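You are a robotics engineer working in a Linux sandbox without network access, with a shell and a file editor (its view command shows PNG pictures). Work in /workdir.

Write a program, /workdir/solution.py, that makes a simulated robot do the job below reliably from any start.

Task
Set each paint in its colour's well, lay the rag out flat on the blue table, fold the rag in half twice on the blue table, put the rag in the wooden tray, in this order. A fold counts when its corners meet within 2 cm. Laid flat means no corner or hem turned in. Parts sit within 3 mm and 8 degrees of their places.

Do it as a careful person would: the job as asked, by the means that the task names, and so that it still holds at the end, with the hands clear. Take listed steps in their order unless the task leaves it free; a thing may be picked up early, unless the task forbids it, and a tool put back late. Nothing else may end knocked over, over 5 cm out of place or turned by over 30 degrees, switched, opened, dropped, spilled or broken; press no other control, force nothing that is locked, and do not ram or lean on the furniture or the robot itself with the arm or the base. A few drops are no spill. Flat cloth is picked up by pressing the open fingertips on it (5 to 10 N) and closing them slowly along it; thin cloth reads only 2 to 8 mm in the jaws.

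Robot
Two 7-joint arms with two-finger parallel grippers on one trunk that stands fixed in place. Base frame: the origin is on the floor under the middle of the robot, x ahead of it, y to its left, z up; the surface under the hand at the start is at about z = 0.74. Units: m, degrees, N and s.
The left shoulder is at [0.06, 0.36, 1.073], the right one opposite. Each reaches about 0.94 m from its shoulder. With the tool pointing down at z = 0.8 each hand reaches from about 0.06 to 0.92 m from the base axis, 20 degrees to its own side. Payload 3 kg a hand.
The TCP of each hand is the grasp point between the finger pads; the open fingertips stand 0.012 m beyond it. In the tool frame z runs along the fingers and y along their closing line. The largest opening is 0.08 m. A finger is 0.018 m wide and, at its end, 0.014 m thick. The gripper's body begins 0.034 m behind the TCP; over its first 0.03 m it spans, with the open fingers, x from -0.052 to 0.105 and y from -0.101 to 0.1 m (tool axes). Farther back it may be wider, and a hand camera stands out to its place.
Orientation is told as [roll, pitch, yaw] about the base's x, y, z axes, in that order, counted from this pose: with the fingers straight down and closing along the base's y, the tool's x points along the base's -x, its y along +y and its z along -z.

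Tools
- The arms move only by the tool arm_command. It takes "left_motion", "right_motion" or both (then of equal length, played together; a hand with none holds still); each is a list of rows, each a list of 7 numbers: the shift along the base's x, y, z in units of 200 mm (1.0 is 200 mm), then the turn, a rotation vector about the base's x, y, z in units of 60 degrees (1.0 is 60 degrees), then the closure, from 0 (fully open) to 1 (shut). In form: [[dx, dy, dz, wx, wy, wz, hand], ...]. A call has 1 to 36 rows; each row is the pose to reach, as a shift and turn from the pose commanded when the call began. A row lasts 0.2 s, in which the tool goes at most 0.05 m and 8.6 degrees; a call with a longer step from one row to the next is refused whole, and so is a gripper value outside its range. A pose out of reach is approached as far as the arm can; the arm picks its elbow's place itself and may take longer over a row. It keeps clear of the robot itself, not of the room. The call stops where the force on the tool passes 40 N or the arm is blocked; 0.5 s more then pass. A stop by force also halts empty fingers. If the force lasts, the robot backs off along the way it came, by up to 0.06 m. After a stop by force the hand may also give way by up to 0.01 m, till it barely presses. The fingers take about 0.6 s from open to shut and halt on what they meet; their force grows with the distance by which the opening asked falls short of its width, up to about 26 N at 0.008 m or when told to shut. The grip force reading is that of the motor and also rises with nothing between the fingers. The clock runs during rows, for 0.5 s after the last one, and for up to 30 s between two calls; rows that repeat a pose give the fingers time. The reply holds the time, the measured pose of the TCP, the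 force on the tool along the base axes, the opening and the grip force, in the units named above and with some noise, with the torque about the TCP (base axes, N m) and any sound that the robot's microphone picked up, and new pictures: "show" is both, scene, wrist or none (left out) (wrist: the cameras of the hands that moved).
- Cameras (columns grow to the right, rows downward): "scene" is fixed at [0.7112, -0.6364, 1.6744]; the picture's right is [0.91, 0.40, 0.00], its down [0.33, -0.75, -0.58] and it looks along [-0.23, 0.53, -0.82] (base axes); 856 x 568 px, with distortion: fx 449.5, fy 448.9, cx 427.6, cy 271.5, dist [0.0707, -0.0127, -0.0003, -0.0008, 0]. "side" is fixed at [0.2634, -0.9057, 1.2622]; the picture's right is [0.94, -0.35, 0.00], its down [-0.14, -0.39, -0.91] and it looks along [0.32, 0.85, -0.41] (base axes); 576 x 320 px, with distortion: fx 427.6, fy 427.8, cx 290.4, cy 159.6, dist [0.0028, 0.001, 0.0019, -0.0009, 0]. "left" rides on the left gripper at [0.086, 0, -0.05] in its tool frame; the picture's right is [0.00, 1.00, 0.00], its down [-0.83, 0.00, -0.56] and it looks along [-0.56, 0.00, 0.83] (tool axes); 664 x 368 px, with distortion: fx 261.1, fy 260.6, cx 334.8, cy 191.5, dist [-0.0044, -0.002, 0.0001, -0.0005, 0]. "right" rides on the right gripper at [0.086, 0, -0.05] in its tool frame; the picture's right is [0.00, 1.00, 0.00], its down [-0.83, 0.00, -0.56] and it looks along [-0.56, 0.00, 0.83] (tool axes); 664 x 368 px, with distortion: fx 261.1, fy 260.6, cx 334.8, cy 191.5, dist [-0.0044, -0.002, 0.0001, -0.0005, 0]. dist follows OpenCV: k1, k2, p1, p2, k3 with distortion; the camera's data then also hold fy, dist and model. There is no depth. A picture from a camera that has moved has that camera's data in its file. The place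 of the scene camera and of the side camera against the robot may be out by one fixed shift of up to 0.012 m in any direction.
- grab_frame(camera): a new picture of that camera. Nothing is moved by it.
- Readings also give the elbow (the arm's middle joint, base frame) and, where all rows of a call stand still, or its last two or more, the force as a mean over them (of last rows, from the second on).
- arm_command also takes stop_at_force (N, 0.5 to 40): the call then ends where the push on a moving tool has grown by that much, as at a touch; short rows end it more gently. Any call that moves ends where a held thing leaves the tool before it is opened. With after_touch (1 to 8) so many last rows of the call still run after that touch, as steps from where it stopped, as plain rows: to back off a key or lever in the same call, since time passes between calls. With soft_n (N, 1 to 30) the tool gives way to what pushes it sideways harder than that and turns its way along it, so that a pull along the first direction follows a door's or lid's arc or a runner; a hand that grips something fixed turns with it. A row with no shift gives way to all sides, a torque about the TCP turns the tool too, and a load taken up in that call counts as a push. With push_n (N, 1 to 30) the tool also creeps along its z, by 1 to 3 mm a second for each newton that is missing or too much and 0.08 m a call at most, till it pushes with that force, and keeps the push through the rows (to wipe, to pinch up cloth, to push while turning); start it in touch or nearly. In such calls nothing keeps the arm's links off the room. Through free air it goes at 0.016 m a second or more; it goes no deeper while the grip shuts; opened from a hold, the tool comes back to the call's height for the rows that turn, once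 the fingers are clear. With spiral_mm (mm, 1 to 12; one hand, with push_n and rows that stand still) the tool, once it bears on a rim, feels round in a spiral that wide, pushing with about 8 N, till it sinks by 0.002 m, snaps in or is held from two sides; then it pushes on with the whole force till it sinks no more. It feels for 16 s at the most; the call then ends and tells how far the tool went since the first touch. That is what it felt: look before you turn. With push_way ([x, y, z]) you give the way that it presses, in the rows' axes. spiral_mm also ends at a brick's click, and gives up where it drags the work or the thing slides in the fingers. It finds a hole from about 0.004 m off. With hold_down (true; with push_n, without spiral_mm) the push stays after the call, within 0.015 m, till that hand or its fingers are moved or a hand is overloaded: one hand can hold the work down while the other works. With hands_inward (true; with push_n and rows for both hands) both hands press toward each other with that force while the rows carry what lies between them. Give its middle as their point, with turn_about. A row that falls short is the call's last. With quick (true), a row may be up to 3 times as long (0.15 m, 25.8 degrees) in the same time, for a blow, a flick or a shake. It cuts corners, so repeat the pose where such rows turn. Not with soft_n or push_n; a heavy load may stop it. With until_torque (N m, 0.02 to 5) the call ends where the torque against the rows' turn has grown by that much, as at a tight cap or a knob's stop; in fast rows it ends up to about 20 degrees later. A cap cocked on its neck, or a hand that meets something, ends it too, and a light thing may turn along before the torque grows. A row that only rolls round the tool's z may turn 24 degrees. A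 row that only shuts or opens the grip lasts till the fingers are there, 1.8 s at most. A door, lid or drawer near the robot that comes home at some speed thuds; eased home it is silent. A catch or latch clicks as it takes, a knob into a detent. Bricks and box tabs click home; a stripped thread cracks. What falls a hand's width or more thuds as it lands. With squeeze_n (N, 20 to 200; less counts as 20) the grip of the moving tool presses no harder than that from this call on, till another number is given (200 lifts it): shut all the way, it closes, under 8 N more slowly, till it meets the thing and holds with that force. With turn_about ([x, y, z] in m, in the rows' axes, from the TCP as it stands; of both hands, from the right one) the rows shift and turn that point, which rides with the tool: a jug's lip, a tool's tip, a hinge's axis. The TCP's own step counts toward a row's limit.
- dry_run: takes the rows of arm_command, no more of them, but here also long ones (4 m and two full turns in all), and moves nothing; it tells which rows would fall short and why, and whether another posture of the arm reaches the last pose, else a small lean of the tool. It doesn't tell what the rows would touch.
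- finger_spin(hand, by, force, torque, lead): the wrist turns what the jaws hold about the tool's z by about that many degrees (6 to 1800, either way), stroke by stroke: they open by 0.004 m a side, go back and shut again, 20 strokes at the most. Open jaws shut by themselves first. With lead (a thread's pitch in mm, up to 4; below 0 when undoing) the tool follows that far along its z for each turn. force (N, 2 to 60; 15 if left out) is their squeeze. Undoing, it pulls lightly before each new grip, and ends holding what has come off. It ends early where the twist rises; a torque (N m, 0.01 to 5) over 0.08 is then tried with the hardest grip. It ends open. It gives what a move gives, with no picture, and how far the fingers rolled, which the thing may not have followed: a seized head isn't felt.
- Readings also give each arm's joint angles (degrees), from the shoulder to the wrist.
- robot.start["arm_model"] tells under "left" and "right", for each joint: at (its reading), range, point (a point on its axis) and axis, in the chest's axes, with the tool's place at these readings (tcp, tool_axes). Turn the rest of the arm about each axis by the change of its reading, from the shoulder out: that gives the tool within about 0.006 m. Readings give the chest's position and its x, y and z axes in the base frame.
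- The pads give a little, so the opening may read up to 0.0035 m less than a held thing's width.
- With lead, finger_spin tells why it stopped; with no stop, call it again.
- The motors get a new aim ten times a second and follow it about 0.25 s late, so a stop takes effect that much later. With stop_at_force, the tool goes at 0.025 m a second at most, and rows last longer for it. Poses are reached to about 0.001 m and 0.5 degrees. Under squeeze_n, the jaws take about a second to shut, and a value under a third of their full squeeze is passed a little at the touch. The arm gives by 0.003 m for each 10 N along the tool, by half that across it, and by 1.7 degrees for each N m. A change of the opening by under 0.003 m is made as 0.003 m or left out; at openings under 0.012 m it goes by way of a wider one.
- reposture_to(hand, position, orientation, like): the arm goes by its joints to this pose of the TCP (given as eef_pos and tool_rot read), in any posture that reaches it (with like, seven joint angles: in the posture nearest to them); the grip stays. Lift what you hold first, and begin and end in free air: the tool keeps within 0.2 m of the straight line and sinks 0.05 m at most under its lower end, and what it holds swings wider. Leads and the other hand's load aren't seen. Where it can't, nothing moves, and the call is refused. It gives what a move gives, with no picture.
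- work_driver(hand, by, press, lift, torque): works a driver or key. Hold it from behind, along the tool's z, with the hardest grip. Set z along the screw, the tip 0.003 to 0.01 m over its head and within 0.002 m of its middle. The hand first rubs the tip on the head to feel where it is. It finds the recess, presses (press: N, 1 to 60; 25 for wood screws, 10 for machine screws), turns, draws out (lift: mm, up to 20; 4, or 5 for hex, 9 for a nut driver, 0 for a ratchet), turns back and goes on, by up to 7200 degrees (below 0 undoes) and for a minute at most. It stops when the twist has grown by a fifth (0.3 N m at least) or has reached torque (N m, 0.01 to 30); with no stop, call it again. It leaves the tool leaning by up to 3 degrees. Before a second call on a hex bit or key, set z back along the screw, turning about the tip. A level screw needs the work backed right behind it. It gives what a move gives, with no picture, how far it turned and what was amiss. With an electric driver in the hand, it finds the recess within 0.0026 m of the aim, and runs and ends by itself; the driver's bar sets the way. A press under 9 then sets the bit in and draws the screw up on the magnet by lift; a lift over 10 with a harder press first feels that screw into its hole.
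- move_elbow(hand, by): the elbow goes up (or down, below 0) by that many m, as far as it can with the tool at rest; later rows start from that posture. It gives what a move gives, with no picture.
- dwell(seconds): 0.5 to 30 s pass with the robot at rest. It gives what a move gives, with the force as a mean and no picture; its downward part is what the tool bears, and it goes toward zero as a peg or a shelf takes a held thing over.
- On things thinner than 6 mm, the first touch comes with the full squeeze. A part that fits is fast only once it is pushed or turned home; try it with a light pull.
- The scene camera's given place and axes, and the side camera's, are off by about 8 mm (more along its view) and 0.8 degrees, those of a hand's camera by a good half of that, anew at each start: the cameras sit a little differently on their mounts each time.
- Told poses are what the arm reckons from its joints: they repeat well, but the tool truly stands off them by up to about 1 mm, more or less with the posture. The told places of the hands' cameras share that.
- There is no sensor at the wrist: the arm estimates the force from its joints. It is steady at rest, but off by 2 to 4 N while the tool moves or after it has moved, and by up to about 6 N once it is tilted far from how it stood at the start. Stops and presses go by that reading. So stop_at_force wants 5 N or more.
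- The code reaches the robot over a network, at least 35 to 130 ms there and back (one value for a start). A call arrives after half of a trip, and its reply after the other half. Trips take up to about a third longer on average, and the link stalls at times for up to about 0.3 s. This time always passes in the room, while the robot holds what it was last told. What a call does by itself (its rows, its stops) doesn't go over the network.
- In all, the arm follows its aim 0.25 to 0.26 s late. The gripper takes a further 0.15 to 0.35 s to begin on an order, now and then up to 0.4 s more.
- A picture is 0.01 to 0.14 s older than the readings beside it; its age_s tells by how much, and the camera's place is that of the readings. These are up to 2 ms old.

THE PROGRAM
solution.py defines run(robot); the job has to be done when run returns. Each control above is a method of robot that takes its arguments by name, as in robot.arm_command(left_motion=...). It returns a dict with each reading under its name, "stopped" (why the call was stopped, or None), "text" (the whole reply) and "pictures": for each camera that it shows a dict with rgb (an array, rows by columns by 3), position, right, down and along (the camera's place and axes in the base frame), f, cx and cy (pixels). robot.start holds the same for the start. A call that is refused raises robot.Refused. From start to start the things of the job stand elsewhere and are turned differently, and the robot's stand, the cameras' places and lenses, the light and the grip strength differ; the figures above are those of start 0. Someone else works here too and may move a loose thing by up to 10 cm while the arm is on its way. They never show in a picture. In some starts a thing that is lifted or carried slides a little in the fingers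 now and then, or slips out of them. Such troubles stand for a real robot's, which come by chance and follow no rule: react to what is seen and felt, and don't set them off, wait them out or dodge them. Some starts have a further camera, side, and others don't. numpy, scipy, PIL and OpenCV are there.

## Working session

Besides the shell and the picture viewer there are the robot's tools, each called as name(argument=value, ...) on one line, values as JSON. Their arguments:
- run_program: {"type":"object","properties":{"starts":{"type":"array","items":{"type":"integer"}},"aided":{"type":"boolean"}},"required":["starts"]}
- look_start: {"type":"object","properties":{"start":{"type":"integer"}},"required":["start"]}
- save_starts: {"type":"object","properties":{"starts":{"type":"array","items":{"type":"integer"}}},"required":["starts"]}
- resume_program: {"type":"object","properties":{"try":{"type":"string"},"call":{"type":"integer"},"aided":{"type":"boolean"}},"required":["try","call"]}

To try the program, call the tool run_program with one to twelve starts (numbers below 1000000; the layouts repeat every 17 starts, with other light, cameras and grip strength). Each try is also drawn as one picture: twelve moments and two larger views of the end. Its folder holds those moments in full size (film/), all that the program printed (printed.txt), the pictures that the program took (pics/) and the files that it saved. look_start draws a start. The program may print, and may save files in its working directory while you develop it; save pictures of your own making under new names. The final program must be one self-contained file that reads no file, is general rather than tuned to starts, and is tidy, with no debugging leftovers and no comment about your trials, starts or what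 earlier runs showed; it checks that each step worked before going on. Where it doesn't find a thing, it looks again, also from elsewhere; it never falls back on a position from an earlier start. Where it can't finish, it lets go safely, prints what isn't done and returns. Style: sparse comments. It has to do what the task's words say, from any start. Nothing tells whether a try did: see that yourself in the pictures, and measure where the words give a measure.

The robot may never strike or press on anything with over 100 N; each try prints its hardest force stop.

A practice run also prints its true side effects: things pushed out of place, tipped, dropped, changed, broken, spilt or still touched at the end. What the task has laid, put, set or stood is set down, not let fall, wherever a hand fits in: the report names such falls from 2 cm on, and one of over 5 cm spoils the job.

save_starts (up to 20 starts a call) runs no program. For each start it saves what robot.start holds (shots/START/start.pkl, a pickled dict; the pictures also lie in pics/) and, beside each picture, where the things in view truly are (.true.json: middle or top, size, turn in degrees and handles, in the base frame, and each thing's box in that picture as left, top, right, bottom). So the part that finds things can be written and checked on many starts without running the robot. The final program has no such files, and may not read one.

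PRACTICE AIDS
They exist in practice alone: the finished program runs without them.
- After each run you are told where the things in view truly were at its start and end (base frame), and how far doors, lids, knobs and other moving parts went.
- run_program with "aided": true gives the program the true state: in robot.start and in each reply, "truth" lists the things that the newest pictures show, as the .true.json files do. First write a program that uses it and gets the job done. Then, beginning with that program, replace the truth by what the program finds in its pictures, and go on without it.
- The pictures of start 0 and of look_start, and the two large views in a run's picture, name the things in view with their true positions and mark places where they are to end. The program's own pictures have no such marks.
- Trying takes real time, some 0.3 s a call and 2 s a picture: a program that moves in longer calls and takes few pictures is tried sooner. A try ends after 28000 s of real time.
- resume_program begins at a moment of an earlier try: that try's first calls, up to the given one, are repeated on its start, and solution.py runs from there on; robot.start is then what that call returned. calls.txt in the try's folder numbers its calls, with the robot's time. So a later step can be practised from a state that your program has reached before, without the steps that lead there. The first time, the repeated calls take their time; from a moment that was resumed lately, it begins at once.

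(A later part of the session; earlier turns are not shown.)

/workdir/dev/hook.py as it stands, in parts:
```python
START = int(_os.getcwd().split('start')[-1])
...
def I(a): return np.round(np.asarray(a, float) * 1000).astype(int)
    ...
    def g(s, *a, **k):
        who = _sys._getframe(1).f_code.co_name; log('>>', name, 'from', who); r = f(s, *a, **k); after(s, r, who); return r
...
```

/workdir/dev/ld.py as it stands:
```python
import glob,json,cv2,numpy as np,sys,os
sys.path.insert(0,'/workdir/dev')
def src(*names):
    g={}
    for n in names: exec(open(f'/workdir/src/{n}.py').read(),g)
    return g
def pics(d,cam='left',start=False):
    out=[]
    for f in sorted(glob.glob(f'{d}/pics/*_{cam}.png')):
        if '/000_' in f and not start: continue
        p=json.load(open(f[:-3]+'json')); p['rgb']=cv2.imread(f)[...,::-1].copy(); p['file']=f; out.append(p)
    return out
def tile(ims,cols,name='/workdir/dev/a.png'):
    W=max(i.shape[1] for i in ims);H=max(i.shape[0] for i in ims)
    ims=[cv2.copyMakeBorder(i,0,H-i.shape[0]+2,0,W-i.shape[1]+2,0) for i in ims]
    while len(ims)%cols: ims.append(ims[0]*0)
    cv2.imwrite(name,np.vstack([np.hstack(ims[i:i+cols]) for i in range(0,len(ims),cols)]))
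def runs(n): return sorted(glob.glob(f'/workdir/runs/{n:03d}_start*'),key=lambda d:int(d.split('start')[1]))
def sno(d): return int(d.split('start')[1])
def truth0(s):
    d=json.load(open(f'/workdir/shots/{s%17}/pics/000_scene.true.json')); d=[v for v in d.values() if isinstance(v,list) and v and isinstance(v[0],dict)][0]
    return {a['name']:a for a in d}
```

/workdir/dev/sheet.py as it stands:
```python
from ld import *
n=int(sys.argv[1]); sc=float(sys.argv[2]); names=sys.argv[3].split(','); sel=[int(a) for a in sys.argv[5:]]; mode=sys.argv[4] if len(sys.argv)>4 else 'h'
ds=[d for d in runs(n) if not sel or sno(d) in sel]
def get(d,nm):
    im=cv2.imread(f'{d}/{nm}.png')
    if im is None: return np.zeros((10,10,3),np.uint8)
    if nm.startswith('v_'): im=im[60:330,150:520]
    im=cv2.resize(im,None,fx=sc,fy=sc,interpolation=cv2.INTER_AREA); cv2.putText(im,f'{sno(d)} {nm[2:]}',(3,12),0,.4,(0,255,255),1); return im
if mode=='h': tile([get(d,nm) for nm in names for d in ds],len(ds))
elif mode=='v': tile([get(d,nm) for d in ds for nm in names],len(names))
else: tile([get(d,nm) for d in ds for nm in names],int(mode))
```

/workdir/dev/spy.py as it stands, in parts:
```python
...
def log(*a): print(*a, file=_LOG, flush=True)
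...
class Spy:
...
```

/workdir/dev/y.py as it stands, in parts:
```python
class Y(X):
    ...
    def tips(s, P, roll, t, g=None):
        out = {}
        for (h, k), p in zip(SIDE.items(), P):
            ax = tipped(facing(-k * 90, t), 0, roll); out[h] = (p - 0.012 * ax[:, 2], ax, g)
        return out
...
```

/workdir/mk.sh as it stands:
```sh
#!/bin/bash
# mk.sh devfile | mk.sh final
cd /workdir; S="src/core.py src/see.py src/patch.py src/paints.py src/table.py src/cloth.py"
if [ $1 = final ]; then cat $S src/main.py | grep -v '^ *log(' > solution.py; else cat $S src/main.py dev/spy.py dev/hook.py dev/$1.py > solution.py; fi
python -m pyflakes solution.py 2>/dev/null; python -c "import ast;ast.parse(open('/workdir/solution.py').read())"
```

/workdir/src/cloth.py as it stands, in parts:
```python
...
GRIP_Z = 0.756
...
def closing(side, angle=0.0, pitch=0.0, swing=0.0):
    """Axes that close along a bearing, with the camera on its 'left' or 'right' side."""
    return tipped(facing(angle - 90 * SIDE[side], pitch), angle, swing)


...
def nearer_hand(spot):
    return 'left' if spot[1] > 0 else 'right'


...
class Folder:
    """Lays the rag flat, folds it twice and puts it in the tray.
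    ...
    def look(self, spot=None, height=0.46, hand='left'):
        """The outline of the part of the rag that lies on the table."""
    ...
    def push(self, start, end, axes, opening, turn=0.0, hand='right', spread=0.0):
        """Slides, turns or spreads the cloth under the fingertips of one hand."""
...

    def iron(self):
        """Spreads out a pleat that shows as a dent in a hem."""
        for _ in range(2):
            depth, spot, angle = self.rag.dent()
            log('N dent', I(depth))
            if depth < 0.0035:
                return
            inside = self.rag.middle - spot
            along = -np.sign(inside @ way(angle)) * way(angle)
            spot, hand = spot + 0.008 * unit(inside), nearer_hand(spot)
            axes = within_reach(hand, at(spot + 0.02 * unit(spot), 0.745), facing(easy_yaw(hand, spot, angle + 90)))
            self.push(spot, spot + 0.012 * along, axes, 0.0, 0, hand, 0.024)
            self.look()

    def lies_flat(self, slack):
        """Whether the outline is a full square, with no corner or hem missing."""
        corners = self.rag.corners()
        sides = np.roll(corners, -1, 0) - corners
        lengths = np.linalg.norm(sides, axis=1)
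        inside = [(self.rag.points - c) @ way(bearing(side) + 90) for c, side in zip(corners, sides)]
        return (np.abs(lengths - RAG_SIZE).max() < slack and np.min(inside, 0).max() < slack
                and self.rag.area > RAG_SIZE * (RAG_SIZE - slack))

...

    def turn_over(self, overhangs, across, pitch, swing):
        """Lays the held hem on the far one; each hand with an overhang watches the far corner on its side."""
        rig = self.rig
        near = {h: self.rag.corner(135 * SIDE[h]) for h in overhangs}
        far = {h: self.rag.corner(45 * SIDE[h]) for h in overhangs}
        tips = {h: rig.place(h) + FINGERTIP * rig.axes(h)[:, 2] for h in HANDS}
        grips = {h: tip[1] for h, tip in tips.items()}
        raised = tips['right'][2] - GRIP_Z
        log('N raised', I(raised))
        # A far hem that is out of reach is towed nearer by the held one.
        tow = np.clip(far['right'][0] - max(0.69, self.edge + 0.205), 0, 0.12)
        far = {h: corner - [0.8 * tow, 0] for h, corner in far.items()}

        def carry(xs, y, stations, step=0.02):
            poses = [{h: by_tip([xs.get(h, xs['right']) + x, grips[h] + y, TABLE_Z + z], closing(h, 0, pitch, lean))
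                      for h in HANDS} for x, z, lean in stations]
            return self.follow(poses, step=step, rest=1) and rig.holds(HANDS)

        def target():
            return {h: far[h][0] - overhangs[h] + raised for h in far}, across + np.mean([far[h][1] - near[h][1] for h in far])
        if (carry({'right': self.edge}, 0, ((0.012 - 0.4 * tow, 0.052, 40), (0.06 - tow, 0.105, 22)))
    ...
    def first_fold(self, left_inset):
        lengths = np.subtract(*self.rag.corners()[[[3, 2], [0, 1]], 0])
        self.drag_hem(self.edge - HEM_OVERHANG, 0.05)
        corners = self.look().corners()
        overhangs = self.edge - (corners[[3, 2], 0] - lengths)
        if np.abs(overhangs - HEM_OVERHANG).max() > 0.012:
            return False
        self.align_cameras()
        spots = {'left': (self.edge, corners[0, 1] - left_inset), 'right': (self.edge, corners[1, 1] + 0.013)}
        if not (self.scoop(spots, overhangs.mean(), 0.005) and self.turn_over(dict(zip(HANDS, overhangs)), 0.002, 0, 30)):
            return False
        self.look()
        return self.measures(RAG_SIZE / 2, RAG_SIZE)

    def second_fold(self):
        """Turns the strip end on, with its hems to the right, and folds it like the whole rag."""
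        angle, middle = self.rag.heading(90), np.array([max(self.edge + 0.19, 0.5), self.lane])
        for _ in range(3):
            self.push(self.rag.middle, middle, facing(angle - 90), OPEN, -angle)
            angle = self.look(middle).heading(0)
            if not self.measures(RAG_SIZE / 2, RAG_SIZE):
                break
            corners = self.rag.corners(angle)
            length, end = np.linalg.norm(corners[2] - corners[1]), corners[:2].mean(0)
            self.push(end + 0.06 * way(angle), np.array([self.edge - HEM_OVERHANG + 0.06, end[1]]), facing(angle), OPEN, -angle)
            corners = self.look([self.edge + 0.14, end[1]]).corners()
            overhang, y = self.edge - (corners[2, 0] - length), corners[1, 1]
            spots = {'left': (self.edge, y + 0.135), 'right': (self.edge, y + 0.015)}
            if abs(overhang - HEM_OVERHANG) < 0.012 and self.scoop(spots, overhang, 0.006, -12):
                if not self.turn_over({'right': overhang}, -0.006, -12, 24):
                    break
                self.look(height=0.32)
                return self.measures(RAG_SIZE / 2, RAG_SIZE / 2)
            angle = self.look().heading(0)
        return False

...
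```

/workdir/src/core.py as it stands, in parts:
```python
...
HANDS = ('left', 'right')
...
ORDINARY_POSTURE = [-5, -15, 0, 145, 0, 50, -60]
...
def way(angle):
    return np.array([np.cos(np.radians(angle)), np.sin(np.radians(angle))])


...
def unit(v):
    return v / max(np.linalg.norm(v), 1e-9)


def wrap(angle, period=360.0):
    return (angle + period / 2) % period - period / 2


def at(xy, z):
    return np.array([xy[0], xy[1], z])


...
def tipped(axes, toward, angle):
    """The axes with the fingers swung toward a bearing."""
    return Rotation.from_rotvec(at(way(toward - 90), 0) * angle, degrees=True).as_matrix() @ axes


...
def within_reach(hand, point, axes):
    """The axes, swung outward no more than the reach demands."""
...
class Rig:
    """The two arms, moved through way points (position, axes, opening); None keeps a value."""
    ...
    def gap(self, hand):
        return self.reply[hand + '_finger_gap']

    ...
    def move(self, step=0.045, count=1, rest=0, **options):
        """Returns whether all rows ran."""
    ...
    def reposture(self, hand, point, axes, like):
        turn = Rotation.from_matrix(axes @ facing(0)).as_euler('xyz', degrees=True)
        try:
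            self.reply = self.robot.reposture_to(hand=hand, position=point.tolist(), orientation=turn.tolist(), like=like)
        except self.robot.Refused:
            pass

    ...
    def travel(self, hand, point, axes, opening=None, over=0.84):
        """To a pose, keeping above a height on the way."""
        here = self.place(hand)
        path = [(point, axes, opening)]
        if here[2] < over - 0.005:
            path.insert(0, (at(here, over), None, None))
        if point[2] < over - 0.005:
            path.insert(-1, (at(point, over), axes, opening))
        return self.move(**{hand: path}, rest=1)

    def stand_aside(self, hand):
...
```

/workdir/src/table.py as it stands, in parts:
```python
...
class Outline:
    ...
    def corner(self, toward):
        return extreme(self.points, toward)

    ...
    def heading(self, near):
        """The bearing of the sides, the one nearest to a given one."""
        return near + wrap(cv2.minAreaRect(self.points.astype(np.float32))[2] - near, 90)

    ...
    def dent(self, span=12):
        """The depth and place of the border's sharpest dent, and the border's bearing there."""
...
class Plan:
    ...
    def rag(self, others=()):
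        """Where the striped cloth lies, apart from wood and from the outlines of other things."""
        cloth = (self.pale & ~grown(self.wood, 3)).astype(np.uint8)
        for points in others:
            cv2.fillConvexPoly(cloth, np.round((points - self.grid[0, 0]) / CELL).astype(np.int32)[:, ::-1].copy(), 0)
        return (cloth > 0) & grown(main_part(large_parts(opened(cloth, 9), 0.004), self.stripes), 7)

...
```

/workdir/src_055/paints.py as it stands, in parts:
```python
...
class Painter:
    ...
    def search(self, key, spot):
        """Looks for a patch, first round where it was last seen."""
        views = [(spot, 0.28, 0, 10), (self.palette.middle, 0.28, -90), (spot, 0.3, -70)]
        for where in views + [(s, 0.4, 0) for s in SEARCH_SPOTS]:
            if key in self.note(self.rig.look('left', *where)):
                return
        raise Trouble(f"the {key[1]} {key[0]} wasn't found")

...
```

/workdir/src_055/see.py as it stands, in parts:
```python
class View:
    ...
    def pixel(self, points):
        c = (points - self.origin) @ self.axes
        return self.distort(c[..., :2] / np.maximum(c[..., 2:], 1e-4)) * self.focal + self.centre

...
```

```bash
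cd /workdir/dev && python res.py 61; grep -h "^N dent" ../runs/061*/log.txt | sort | uniq -c
```

```text
6 e245 s18 F1 2,-2,13 1,2,1 s18 | F2 -1,-6,3 5,1,16 -3,1,16 =16 | T 7,-3,4 2,3,8 -7,-2,13 =17 t421/789
23 e246 s18 F1 -11,-5,14 -10,1,5 s18 | F2 -1,10,2 6,13,3 -5,1,8 =17 | T -7,7,2 -7,14,3 -5,-2,8 =17 t410/798
40 e246 {STOP row 6 (left hand): the held thing left the tool; the commanded pose is now the measur} {TEXT left row 3 (row 3: joint 5, 6 at its end (1 is at the shoulder); short by 0.02 m and } {TEXT left row 1 (row 1: joint 5, 6 at its end (1 is at the shoulder); short by 0.036 m and} {TEXT left row 1 (row 1: joint 5, 6 at its end (1 is at the shoulder); short by 0.038 m and} {TEXT left row 1 (row 1: joint 5, 6 at its end (1 is at the shoulder); short by 0.041 m and} {TEXT left row 1 (row 1: joint 5, 6 at its end (1 is at the shoulder); short by 0.038 m and} {TEXT left row 1 (row 1: joint 5, 6 at its end (1 is at the shoulder); short by 0.038 m and} {TEXT left row 1 (row 1: joint 5, 6 at its end (1 is at the shoulder); short by 0.041 m and} {TEXT left row 1 (row 1: joint 5, 6 at its end (1 is at the shoulder); short by 0.038 m and} {TEXT left row 1 (row 1: joint 5, 6 at its end (1 is at the shoulder); short by 0.038 m and} {TEXT left row 1 (row 1: joint 5, 6 at its end (1 is at the shoulder); short by 0.041 m and} {TEXT left row 1 (row 1: joint 5, 6 at its end (1 is at the shoulder); short by 0.041 m and} {TEXT left row 1 (row 1: joint 5, 6 at its end (1 is at the shoulder); short by 0.041 m and} {TEXT left row 1 (row 1: joint 5, 6 at its end (1 is at the shoulder); short by 0.043 m and} {TEXT left row 1 (row 1: joint 5, 6 at its end (1 is at the shoulder); short by 0.041 m and} {TEXT left row 1 (row 1: joint 5, 6 at its end (1 is at the shoulder); short by 0.04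 m and } {TEXT left row 1 (row 1: joint 5, 6 at its end (1 is at the shoulder); short by 0.04 m and } {TEXT left row 1 (row 1: joint 5, 6 at its end (1 is at the shoulder); short by 0.04 m and } {TEXT left row 1 (row 1: joint 5, 6 at its end (1 is at the shoulder); short by 0.04 m and } !! TROUBLE the rag wasn't found {TEXT left row 1 (row 1: joint 5, 6 at its end (1 is at the shoulder); short by 0.017 m and} t254/434
57 e245 s18 F1 -8,-3,10 -4,0,3 s18 | F2 -1,7,4 4,6,7 -5,2,13 =14 | T -5,8,6 -5,11,7 -7,2,11 =14 t409/797
213 P5/5 e395 F1 -3,1,2 0,1,3 | F2 0,4,1 6,-1,5 1,-1,12 =12 | T 0,0,2 3,-3,5 1,-8,13 =15 t572/963
214 P5/5 e345 F1 -5,0,2 -4,3,4 | F2 1,6,1 -1,0,5 -2,-4,11 =14 | T 0,4,1 -2,-6,4 0,-11,11 =19 t587/952
215 P5/5 e346 F1 -5,1,10 -2,1,3 | F2 3,4,1 3,-4,4 -1,-7,12 =16 | T 1,8,3 2,0,4 2,-6,13 =17 t556/952
216 P5/5 e446 F1 -3,4,5 0,4,2 | F2 4,3,1 1,-3,4 -1,-5,11 =13 | T 2,6,2 0,-3,4 0,-7,12 =16 t584/989
217 P5/5 e345 F1 -3,2,14 1,-1,4 | F2 4,3,10 4,4,13 0,3,15 =15 | T 0,2,8 -2,2,10 -5,-1,15 =16 t531/934
218 P6/5 e345 F1 -1,2,2 -2,0,2 | F2 2,1,1 9,1,5 5,0,12 =13 | T -1,1,2 -4,8,5 -5,2,13 =14 t552/928
219 P5/5 e395 {STOP row 6 (left hand): the held thing left the tool; the commanded pose is now the measur} F1 1,3,2 0,2,2 | F2 3,-2,2 2,-1,6 -1,-2,12 =12 | T 7,0,2 0,-4,6 -1,-9,12 =16 t544/946
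220 P5/5 e395 F1 -3,4,1 1,3,5 | F2 4,2,1 5,0,5 3,0,12 =12 | T 4,1,2 2,0,5 0,-3,11 =11 t569/933
     11 N dent 1
      2 N dent 6
```

```bash
cd /workdir/dev; awk '/^SEE lay_flat3/{p=1} p' ../runs/061_start40/log.txt | grep -v "STOP.*as much" | cut -c1-190 | head -75; ls ../runs/061_start40/*.png | xargs -n1 basename | tr '\n' ' '; python sheet.py 61 0.8 t_draw_on_table1,t_draw_on_table2,t_lay_flat1,t_lay_flat3,t_iron1,t_iron2,t_first_fold1,t_first_fold2 4 40
```

```text
SEE lay_flat3 u [129 125 442 445] v [ 180 -141 -143  169] size [328 327] angle -0.6 area 0.971
UV lay_flat3 u [129 126 443 445] v [ 180 -141 -143  166] z [1 5 1 9] max 450 top 10 open 1.0
N dent 6
#92 t=167.9 (2s) 10 
    l [0.6813, 0.1479, 0.7855] [0.0, 0.0, 9.7] F=[-0.3, 0.7, 1.1] gap=0.0 gf=18.0 q=[50, 50, -35, 99, 39, 44, 6]
#93 t=170.1 (4s) 1 stop_at_force=6
    l [0.6821, 0.1493, 0.7543] [0.1, 0.0, 9.3] F=[0.1, -0.4, 2.7] gap=0.0 gf=18.2 q=[49, 54, -33, 97, 41, 42, 4]
#94 t=171.5 (5s) 4 push_n=4 push_way=[0, 0, -1]
    l [0.68, 0.1616, 0.754] [0.1, -0.1, 9.2] F=[0.2, -0.7, 4.2] gap=0.0239 gf=0.1 q=[48, 53, -33, 99, 41, 41, 3]
#95 t=172.8 (3s) 4 
    l [0.6796, 0.1613, 0.8127] [0.0, -0.1, 9.7] F=[0.6, 0.6, -0.1] gap=0.0239 gf=0.1 q=[51, 46, -37, 102, 37, 45, 5]
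>> look from iron
#96 t=175.2 (2s) 9 
    l [0.6062, 0.0299, 1.1136] [-2.9, 30.6, -1.7] F=[1.5, 0.0, 1.0] gap=0.0798 gf=0.0 q=[44, 42, -34, 54, 34, 118, 19]
#97 pic left
SEE iron1 u [123 142 457 440] v [ 182 -136 -117  196] size [328 326] angle 3.4 area 0.969
UV iron1 u [124 144 460 440] v [ 181 -137 -118  191] z [ 1  5  1 10] max 449 top 10 open 1.0
N dent 6
#98 t=178.3 (3s) 11 
    l [0.6777, 0.175, 0.785] [0.1, 0.2, 14.6] F=[0.1, 1.8, 0.9] gap=0.0 gf=15.7 q=[50, 49, -36, 102, 40, 43, 7]
#99 t=180.5 (4s) 1 stop_at_force=6
    l [0.6777, 0.1756, 0.7545] [0.1, 0.0, 14.7] F=[-0.8, 2.2, 3.8] gap=0.0 gf=16.4 q=[48, 52, -33, 100, 42, 41, 7]
#100 t=181.9 (5s) 4 push_n=4 push_way=[0, 0, -1]
    l [0.6756, 0.1866, 0.7544] [0.1, 0.0, 14.6] F=[0.6, -0.9, 4.0] gap=0.0237 gf=0.1 q=[47, 51, -33, 102, 42, 40, 5]
#101 t=183.2 (3s) 4 
    l [0.6749, 0.1866, 0.8128] [0.0, 0.0, 14.7] F=[-0.2, 0.5, 1.6] gap=0.0239 gf=0.1 q=[50, 44, -37, 105, 37, 44, 8]
>> look from iron
#102 t=185.6 (2s) 9 
    l [0.6117, 0.0447, 1.1139] [-2.9, 30.3, -1.4] F=[2.0, -0.4, 1.8] gap=0.0798 gf=0.1 q=[42, 41, -31, 55, 31, 117, 19]
#103 pic left
SEE iron2 u [121 159 473 434] v [ 185 -132  -92  220] size [328 326] angle 7.3 area 0.969
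UV iron2 u [120 160 475 434] v [ 183 -133  -93  214] z [ 1  5  1 10] max 449 top 10 open 1.0
N lay_flat None
>> first_fold from fold_and_stow
#104 t=189.1 (3s) 12 
    l [0.4172, 0.1979, 0.8602] [0.1, 0.4, -90.1] F=[0.4, 0.7, 0.8] gap=0.0 gf=18.3 q=[59, -1, -35, 158, -2, 23, -64]
    r [0.4544, -0.1435, 0.8597] [-0.1, -0.1, 90.2] F=[-0.1, -0.9, -0.8] gap=0.0 gf=17.9 q=[12, 7, 16, 147, -4, 26, -58]
#105 t=189.9 (1s) move_elbow hand=left by=0.2
    l [0.4173, 0.1969, 0.8599] [0.1, 0.5, -90.1] F=[1.1, 0.0, 1.4] gap=0.0 gf=18.5 q=[59, 0, -34, 158, -2, 23, -64]
    TEXT left hand out of reach, approached as far as the arm can: row 1
#106 t=190.8 (1s) move_elbow hand=right by=0.2
    r [0.4544, -0.1433, 0.8597] [-0.1, -0.2, 90.1] F=[-0.2, -1.0, -1.3] gap=0.0 gf=18.2 q=[12, 7, 16, 147, -4, 26, -58]
    TEXT right hand out of reach, approached as far as the arm can: row 1
#107 t=192.2 (2s) 4 
    l [0.4163, 0.1663, 0.7746] [-0.1, 0.0, -90.0] F=[0.0, 1.3, 1.4] gap=0.0 gf=18.4 q=[54, 20, -18, 151, 32, 12, -85]
    r [0.455, -0.1135, 0.7756] [-0.1, 0.2, 90.1] F=[-0.4, -0.3, 0.5] gap=0.0 gf=18.6 q=[19, 23, 10, 142, -16, 16, -46]
#108 t=193.9 (3s) 1 stop_at_force=6
    l [0.4162, 0.1662, 0.7541] [-0.1, 0.0, -90.1] F=[0.3, 0.2, 1.8] gap=0.0 gf=18.0 q=[49, 24, -13, 150, 36, 9, -88]
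#109 t=195.8 (4s) 1 stop_at_force=6
    r [0.455, -0.1142, 0.7543] [-0.1, 0.2, 90.0] F=[0.0, 0.2, 0.5] gap=0.0 gf=18.5 q=[21, 27, 8, 141, -17, 13, -45]
#110 t=196.7 (3s) 2 push_n=4
    l [0.4163, 0.1663, 0.7539] [-0.1, 0.0, -90.1] F=[-0.4, 0.1, 3.9] gap=0.0 gf=17.4 q=[49, 24, -13, 150, 36, 9, -88]
    r [0.455, -0.114, 0.754] [-0.2, 0.2, 90.0] F=[0.8, -1.1, 4.9] gap=0.0 gf=17.7 q=[21, 27, 8, 141, -18, 13, -45]
#111 t=200.3 (9s) 15 push_n=4
    l [0.2727, 0.1866, 0.7539] [-0.1, 0.0, -90.0] F=[2.3, -0.5, 4.9] gap=0.0 gf=18.7 q=[28, 18, 23, 169, 48, -9, -88]
    r [0.2737, -0.0957, 0.7541] [-0.2, 0.1, 90.0] F=[1.0, 1.9, 3.9] gap=0.0 gf=18.5 q=[48, 19, -2, 162, -21, -1, -23]
#112 t=202.8 (7s) 4 
    l [0.273, 0.1865, 0.8124] [0.0, 0.0, -90.1] F=[-1.1, 0.6, 1.3] gap=0.0 gf=18.3 q=[-12, 24, 64, 154, 122, -26, -165]
    r [0.273, -0.0967, 0.8122] [0.0, 0.2, 90.0] F=[0.2, 0.1, -2.8] gap=0.0 gf=17.7 q=[33, 4, 17, 166, -7, 10, -34]
>> look from first_fold
#113 t=205.6 (4s) 11 
    r [0.4501, -0.4194, 0.9998] [0.0, 0.0, 59.8] F=[-2.0, 1.2, -0.6] gap=0.0 gf=17.8 q=[1, -21, -10, 152, -5, 49, -65]
#114 t=207.4 (2s) 14 
    l [0.2955, 0.1709, 0.8696] [-0.1, 3.6, -80.0] F=[-0.5, 0.9, 1.3] gap=0.013 gf=0.0 q=[13, 13, 31, 140, 164, -33, -202]
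    TEXT left hand out of reach, approached as far as the arm can: row 3 (row 3: joint 5, 6 at its end (1 is at the shoulder); short by 0.02 m and 5.0 degrees)
#115 pic left
#116 t=209.0 (1s) 12 
    l [0.2964, 0.1706, 0.8696] [0.2, 3.5, -79.4] F=[0.1, 0.1, 1.0] gap=0.0798 gf=0.0 q=[13, 12, 31, 141, 164, -32, -201]
    TEXT left hand out of reach, approached as far as the arm can: row 1 (row 1: joint 5, 6 at its end (1 is at the shoulder); short by 0.036 m and 8.0 degrees)
#117 pic left
#118 t=210.1 (1s) 12 
    l [0.2978, 0.1713, 0.8705] [0.2, 3.4, -78.9] F=[0.4, 0.7, 1.4] gap=0.0798 gf=0.2 q=[13, 12, 31, 140, 164, -33, -201]
    TEXT left hand out of reach, approached as far as the arm can: row 1 (row 1: joint 5, 6 at its end (1 is at the shoulder); short by 0.038 m and 7.0 degrees)
#119 pic left
#120 t=211.1 (1s) 12 
film.png t_draw_on_table1.png t_draw_on_table2.png t_iron1.png t_iron2.png t_lay_flat1.png t_lay_flat2.png t_lay_flat3.png [ WARN:0@0.035] global loadsave.cpp:275 findDecoder imread_('/workdir/runs/061_start40/t_first_fold1.png'): can't open/read file: check file path/integrity
[ WARN:0@0.036] global loadsave.cpp:275 findDecoder imread_('/workdir/runs/061_start40/t_first_fold2.png'): can't open/read file: check file path/integrity
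```

View /workdir/dev/a.png

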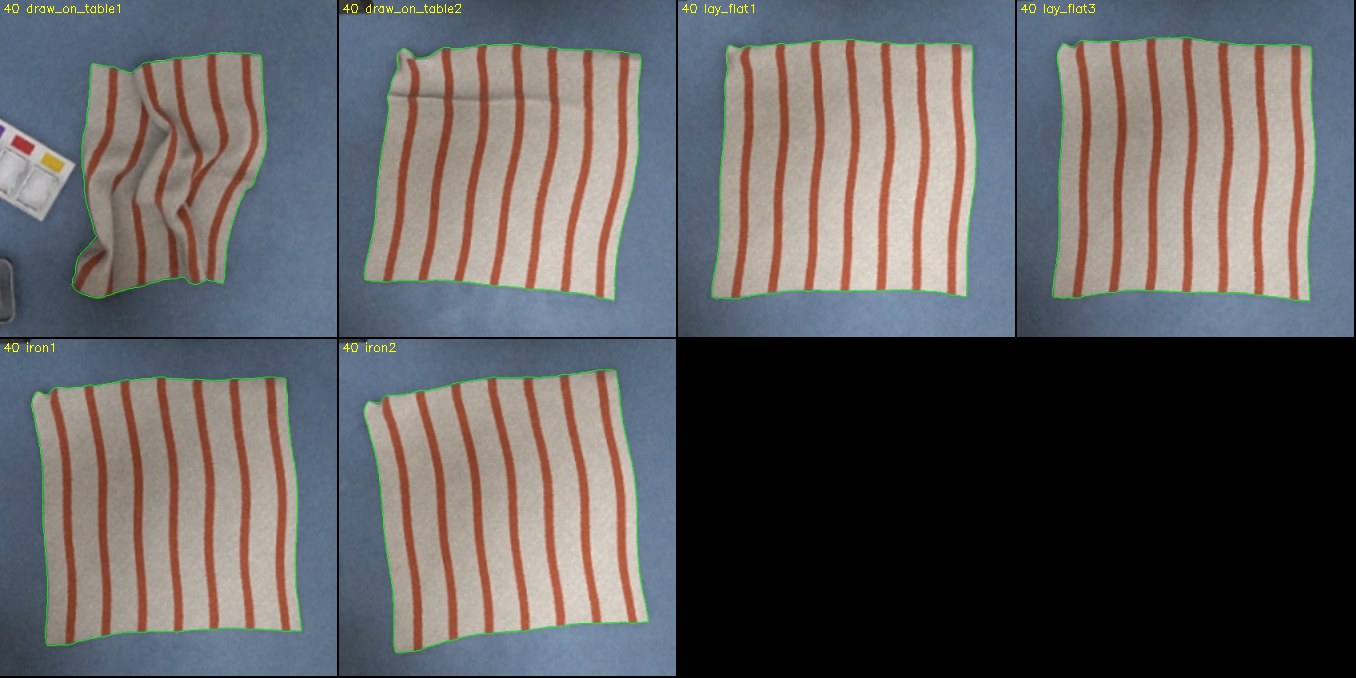

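```bash
cd /workdir/dev && grep -h -A2 " 1[0-9] push_n=4$" ../runs/061_start{6,23,57}/log.txt | grep -E "^    [lr] .0.27" | cut -c1-150; cat > cv2_.py <<'EOF'
from ld import *
import re
ims=[]
for r,s in ((59,212),(58,74),(59,207)):
    d=f'/workdir/runs/{r:03d}_start{s}'; L=open(d+'/log.txt').read().split('\n')
    P=pics(d,'left')
    idx=[sum(1 for l in L[:i] if re.match(r'#\d+ pic left',l))-1 for i,l in enumerate(L) if l.startswith('N far')]
    if idx: ims.append(cv2.resize(P[idx[0]]['rgb'][140:330,380:600,::-1],None,fx=2,fy=2,interpolation=cv2.INTER_CUBIC))
tile(ims,3)
EOF
python cv2_.py
```

```text
    l [0.2712, 0.1458, 0.754] [0.1, -0.1, -89.8] F=[1.5, -3.1, 4.2] gap=0.0 gf=18.4 q=[51, 19, 9, 163, 63, -3, -93]
    r [0.2711, -0.1377, 0.7541] [-0.1, -0.1, 90.2] F=[2.1, 0.4, 3.2] gap=0.0 gf=18.6 q=[47, 17, -5, 168, -18, -5, -30]
    l [0.2727, 0.145, 0.754] [0.0, -0.1, -90.0] F=[1.1, -1.6, 5.7] gap=0.0 gf=0.0 q=[46, 18, 12, 165, 50, -5, -83]
    r [0.2729, -0.1377, 0.7541] [-0.2, 0.0, 90.0] F=[1.9, 1.9, 4.7] gap=0.0 gf=29.5 q=[47, 18, -7, 167, -23, -5, -26]
    l [0.2731, 0.1414, 0.7539] [0.0, -0.2, -89.9] F=[2.0, 0.8, 2.6] gap=0.0 gf=5.8 q=[44, 18, 9, 167, 31, -5, -67]
    r [0.2726, -0.1419, 0.7542] [-0.3, 0.0, 89.9] F=[1.5, 1.6, 6.6] gap=0.0 gf=0.1 q=[48, 17, -4, 168, -11, -6, -36]
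```

View /workdir/dev/a.png

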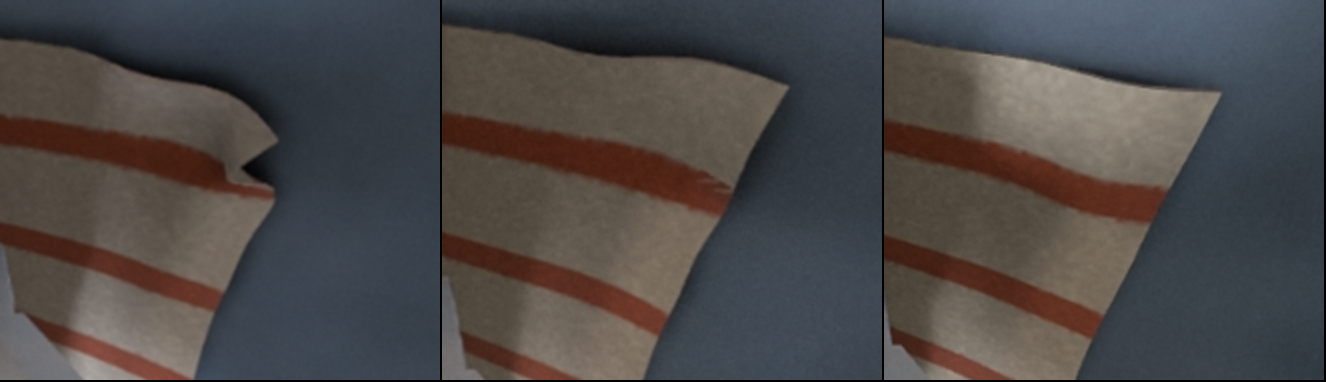

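```bash
cd /workdir && cat >> dev/hook.py <<'EOF'
def resumed(robot, run):
    import re
    L = open(f'/workdir/runs/{run:03d}_start{START}/log.txt').read().split('\n'); spy = Spy(robot); rig = Rig(spy); f = Folder(rig)
    rig.opening = {h: rig.gap(h) for h in HANDS}
    rig.camera_error['left'] = np.array(re.search(r'\[(.*?)\]', [l for l in L if l.startswith('calib')][-1])[1].split(), float)
    f.edge, f.lane, f.end = np.array(next(l for l in L if l.startswith('N table')).split()[2::2], float) / 1000
    f.palette = object.__new__(Palette); f.palette.middle = np.array([0.6, 0.7]); f.palette.angle = 0
    return spy, rig, f
EOF
python - <<'EOF'
p='/workdir/src/cloth.py'; s=open(p).read()
a=s.index("    def iron(self)"); b=s.index("    def lies_flat")
s=s[:a]+'''    def iron(self):
        """Sweeps out a tuck in a hem with one fingertip while the other, a little lower, pins the cloth."""
        for _ in range(2):
            depth, spot, angle = self.rag.dent()
            log('N dent', I(depth))
            if depth < 0.0035:
                return
            out = self.rag.heading(angle) + 90 * np.sign((spot - self.rag.middle) @ way(angle + 90))
            start, hand = spot - 0.025 * way(out), nearer_hand(spot)
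            self.push(start, start + 0.028 * way(out), closing(hand, wrap(out, 180), 0, 0) if 0 else tipped(closing(hand, wrap(out, 180)), out, ROLL), 0.0, 0, hand, 0.056)
            self.look()

'''+s[b:]
open(p,'w').write(s)
EOF
cat > dev/r6.py <<'EOF'

ROLL = 2
def close(rig, f, n):
    v = rig.look('left', f.rag.corner(45) + [0, -0.02], 0.11, -90, 25); c = v.pixel(at(f.rag.corner(45) + [0, -0.02], 0.745)).astype(int)
    cv2.imwrite(f'c_{n}.png', cv2.resize(v.rgb[max(c[1] - 90, 0):c[1] + 90, c[0] - 110:c[0] + 110, ::-1], None, fx=2, fy=2))
def run(robot):
    spy, rig, f = resumed(robot, 61)
    f.look([0.53, 0.02]); close(rig, f, 0); f.iron(); close(rig, f, 1)
EOF
./mk.sh r6
```

```text
(no output)
```

resume_program(try="061_start40", call=91, aided=true)

```text
start 40: the program ran to its end; ended at 184 s after 12 calls; force stops 0; side effects: cloth tray was pushed out of place; picture: runs/062_start40/film.png
truly, at the start (base frame, m): enamel palette middle [0.499, 0.372, 0.745], turned 59.0 degrees; paint pan middle [0.314, 0.455, 0.751], turned -86.0 degrees; paint pan middle [0.32, 0.362, 0.751], turned -81.0 degrees; paint pan middle [0.307, 0.548, 0.751], turned -91.0 degrees; paint pan middle [0.31, 0.501, 0.751], turned -81.0 degrees; paint pan middle [0.317, 0.409, 0.751], turned -91.0 degrees; rag middle [0.467, 0.144, 0.75], its own corners [[0.325, 0.244, 0.741], [0.329, 0.07, 0.744], [0.614, 0.023, 0.741], [0.604, 0.236, 0.741]], 59% lying open; blue table top [0.595, 0.14, 0.74], turned 90.0 degrees; cloth tray top [0.512, -0.154, 0.745], turned -74.0 degrees; wooden tray middle [0.512, -0.154, 0.755], turned -74.0 degrees; grey paint tray middle [0.314, 0.455, 0.745], turned -86.0 degrees
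truly, at the end (base frame, m): enamel palette middle [0.499, 0.372, 0.745], turned 59.0 degrees; paint pan middle [0.314, 0.455, 0.751], turned -86.0 degrees; paint pan middle [0.32, 0.362, 0.751], turned -81.0 degrees; paint pan middle [0.307, 0.548, 0.751], turned -91.0 degrees; paint pan middle [0.31, 0.501, 0.751], turned -81.0 degrees; paint pan middle [0.317, 0.409, 0.751], turned -91.0 degrees; rag middle [0.539, 0.017, 0.741], its own corners [[0.381, 0.184, 0.741], [0.372, -0.136, 0.745], [0.689, -0.143, 0.741], [0.691, 0.172, 0.744]], 100% lying open; blue table top [0.595, 0.14, 0.74], turned 90.0 degrees; cloth tray top [0.664, -0.424, 0.745], turned -90.0 degrees; wooden tray middle [0.664, -0.424, 0.755], turned -90.0 degrees
```

```bash
cd /workdir/dev && d=$(ls -d ../runs/062*); grep -E "^(N|UV|SEE)|push_n|^    l" $d/log.txt | cut -c1-150; python sheet.py 62 0.8 c_0,c_1,t_iron1 h
```

```text
    l [0.6049, 0.0314, 1.1124] [-2.0, 31.6, -1.1] F=[2.5, -0.1, 1.8] gap=0.0801 gf=0.2 q=[43, 43, -32, 53, 33, 119, 20]
SEE run1 u [128 125 441 445] v [ 181 -139 -142  171] size [329 325] angle -1.2 area 0.969
UV run1 u [129 126 443 445] v [ 180 -141 -143  166] z [1 5 1 9] max 450 top 10 open 1.0
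    l [0.6906, 0.1121, 0.7874] [0.0, 9.0, -90.1] F=[0.0, 1.3, 1.0] gap=0.0801 gf=0.0 q=[42, 49, -22, 92, 12, 46, -72]
N dent 6
    l [0.6629, 0.1558, 0.7856] [2.0, -0.3, -91.1] F=[1.3, 1.1, 1.3] gap=0.0 gf=14.6 q=[36, 41, -17, 107, 20, 33, -85]
    l [0.6628, 0.1558, 0.7537] [2.1, 0.2, -91.0] F=[0.6, 0.8, 2.5] gap=0.0 gf=14.6 q=[36, 45, -17, 106, 22, 30, -86]
#7 t=175.6 (3s) 4 push_n=4 push_way=[0, 0, -1]
    l [0.6905, 0.1551, 0.7545] [1.6, -0.2, -91.3] F=[-0.5, 1.3, 3.2] gap=0.0559 gf=0.2 q=[34, 48, -16, 99, 21, 34, -86]
    l [0.6901, 0.1548, 0.8132] [1.8, -0.2, -91.3] F=[-0.6, 0.6, -0.2] gap=0.0559 gf=0.1 q=[35, 41, -18, 102, 18, 38, -85]
    l [0.6065, 0.0311, 1.113] [-2.7, 30.6, -1.7] F=[1.6, -0.7, 1.8] gap=0.078 gf=0.0 q=[42, 41, -31, 54, 32, 117, 20]
SEE iron1 u [136 125 443 445] v [ 184 -135 -141  173] size [324 327] angle -1.8 area 0.958
UV iron1 u [135 126 443 445] v [ 184 -136 -143  172] z [1 5 1 4] max 449 top 10 open 1.0
N dent 2
    l [0.6909, 0.1146, 0.7873] [-0.1, 9.5, -89.7] F=[-1.2, 0.1, 1.5] gap=0.078 gf=0.2 q=[42, 50, -23, 92, 12, 46, -72]
```

View /workdir/dev/a.png

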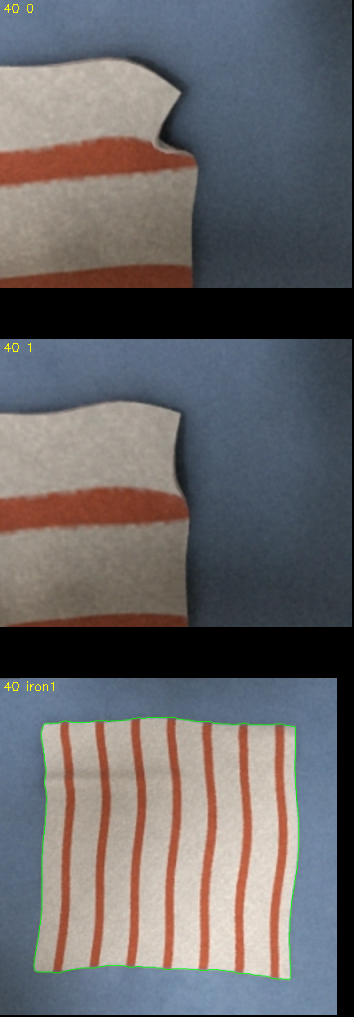

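```bash
cd /workdir && python - <<'EOF'
p='/workdir/src/cloth.py'; s=open(p).read()
def rep(a,b):
    global s
    assert s.count(a)==1,(s.count(a),a); s=s.replace(a,b)
a=s.index("            self.push(start, start + 0.028"); b=s.index("\n",a)
s=s[:a]+'''            axes = within_reach(hand, at(spot + 0.01 * unit(spot), 0.745), tipped(closing(hand, wrap(out, 180)), out, 2))
            self.push(start, start + 0.031 * way(out), axes, 0.0, 0, hand, 0.056)'''+s[b:]
open(p,'w').write(s)
p='/workdir/src/core.py'; s=open(p).read()
rep('''        """To a pose, keeping above a height on the way."""''','''        """To a pose, keeping above a height on the way; an arm that runs into a joint's end is unwound."""''')
rep('''        return self.move(**{hand: path}, rest=1)
''','''        if not self.move(**{hand: path}, rest=1) and not self.reply['stopped']:
            self.reposture(hand, at(point, max(point[2], 0.9)), axes, ORDINARY_POSTURE)
            self.move(**{hand: (point, axes, opening)}, rest=1)
''')
open(p,'w').write(s)
EOF
grep -n "travel(" src/*.py | grep -E "if |= |return"; cd dev; cat > st.py <<'EOF'
from ld import *
import re
def nums(l,k): return np.array(re.search(' '+k+r' \[(.*?)\]',l)[1].split(),float)
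def P(l): return np.array([nums(l,'u'),nums(l,'v'),nums(l,'z')]).T
np.set_printoptions(precision=1,suppress=True,linewidth=200)
R={0:[],1:[]}
for r in sys.argv[1:]:
  for d in runs(int(r)):
    L=open(d+'/log.txt').read().split('\n'); g=lambda k:[l for l in L if l.startswith('UV '+k)]
    if not g('tray') or len(g('first_fold'))!=2 or (sno(d)%17==6 and int(r)<61) or (r,sno(d))==('59',212): continue
    A,B,C=P(g('first_fold')[-1]),P(g('second_fold')[-1]),P(g('tray')[-1]); C[:,:2]=C[:,:2]@np.array([[0,-1],[1,0]]).T*[1,1]
    R[sno(d)%17==6].append(np.r_[A[0]-A[3],A[1]-A[2],(B[:3]-B[3]).ravel(),(C[:3]-C[3]).ravel()])
for k,v in R.items():
    v=np.array(v); print('layout6' if k else 'others',len(v))
    if len(v):
      for n,a,b in (('F1 c0-c3 c1-c2',0,6),('F2',6,15),('T ',15,24)): print(n,v[:,a:b].mean(0),'sd',v[:,a:b].std(0))
      print('T-F2',(v[:,15:]-v[:,6:15]).mean(0),'sd',(v[:,15:]-v[:,6:15]).std(0))
      T=np.concatenate([v[:,15:].reshape(-1,3,3),np.zeros((len(v),1,3))],1); D=np.linalg.norm(T[:,:,None]-T[:,None],axis=-1); print('max',np.sort(D.max((1,2))))
EOF
python st.py 58 59 61
```

```text
others 21
F1 c0-c3 c1-c2 [-3.   2.5  6.  -0.7  1.5  2.4] sd [2.7 1.4 4.4 1.8 1.8 1. ]
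F2 [ 3.   2.8  3.   4.4  0.3  6.3  1.  -0.9 12. ] sd [1.4 2.9 2.7 3.  1.9 2.5 2.3 2.5 1.4]
T  [ 4.5  1.   2.9  0.9 -0.1  5.7 -3.5 -2.2 12. ] sd [2.1 3.7 1.9 2.9 3.9 1.6 2.3 4.3 1.6]
T-F2 [ 1.5 -1.9 -0.1 -3.5 -0.4 -0.7 -4.4 -1.3  0. ] sd [1.9 1.9 1.4 1.6 3.5 1.4 1.6 3.3 0.9]
max [10.7 11.6 11.7 12.2 12.3 12.8 13.5 13.5 13.7 13.7 14.5 14.5 14.9 15.6 16.1 16.2 16.4 16.9 17.9 18.7 19.1]
layout6 3
F1 c0-c3 c1-c2 [-5.7 -3.3 12.3 -4.3  1.   3. ] sd [5.6 1.2 1.7 4.5 0.8 1.6]
F2 [-1.   3.7  3.   5.   6.7  8.7 -4.3  1.3 12.3] sd [0.  6.9 0.8 0.8 4.9 5.4 0.9 0.5 3.3]
T  [ 1.7  4.   4.   4.3  9.3  6.  -5.7  4.  10.7] sd [1.2 8.5 1.6 0.5 6.  2.2 1.2 2.2 2.1]
T-F2 [ 2.7  0.3  1.  -0.7  2.7 -2.7 -1.3  2.7 -1.7] sd [1.2 2.1 0.8 0.5 2.5 3.8 2.1 1.7 1.2]
max [14.5 17.4 17.7]
```

```bash
cd /workdir && python - <<'EOF'
p='/workdir/src/cloth.py'; s=open(p).read()
def rep(a,b):
    global s
    assert s.count(a)==1,(s.count(a),a); s=s.replace(a,b)
rep('''    def turn_over(self, overhangs, across, pitch, swing):''','''    def turn_over(self, overhangs, allowance, pitch, swing):''')
rep('''        raised = tips['right'][2] - GRIP_Z
        log('N raised', I(raised))
''','''        # A grip that ended higher has less of the hem in the jaws.
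        along, across = allowance[0] + 2 * (tips['right'][2] - GRIP_Z), allowance[1]
''')
rep("overhangs[h] + raised for h in far}","overhangs[h] + along for h in far}")
rep("dict(zip(HANDS, overhangs)), 0.002, 0, 30)","dict(zip(HANDS, overhangs)), (0.0005, 0.0005), 0, 30)")
rep("{'right': overhang}, -0.006, -12, 24)","{'right': overhang}, (0.002, -0.005), -12, 24)")
open(p,'w').write(s)
EOF
./mk.sh r5; python dev/fake.py | tail -2
```

```text
Done
198 calls
```

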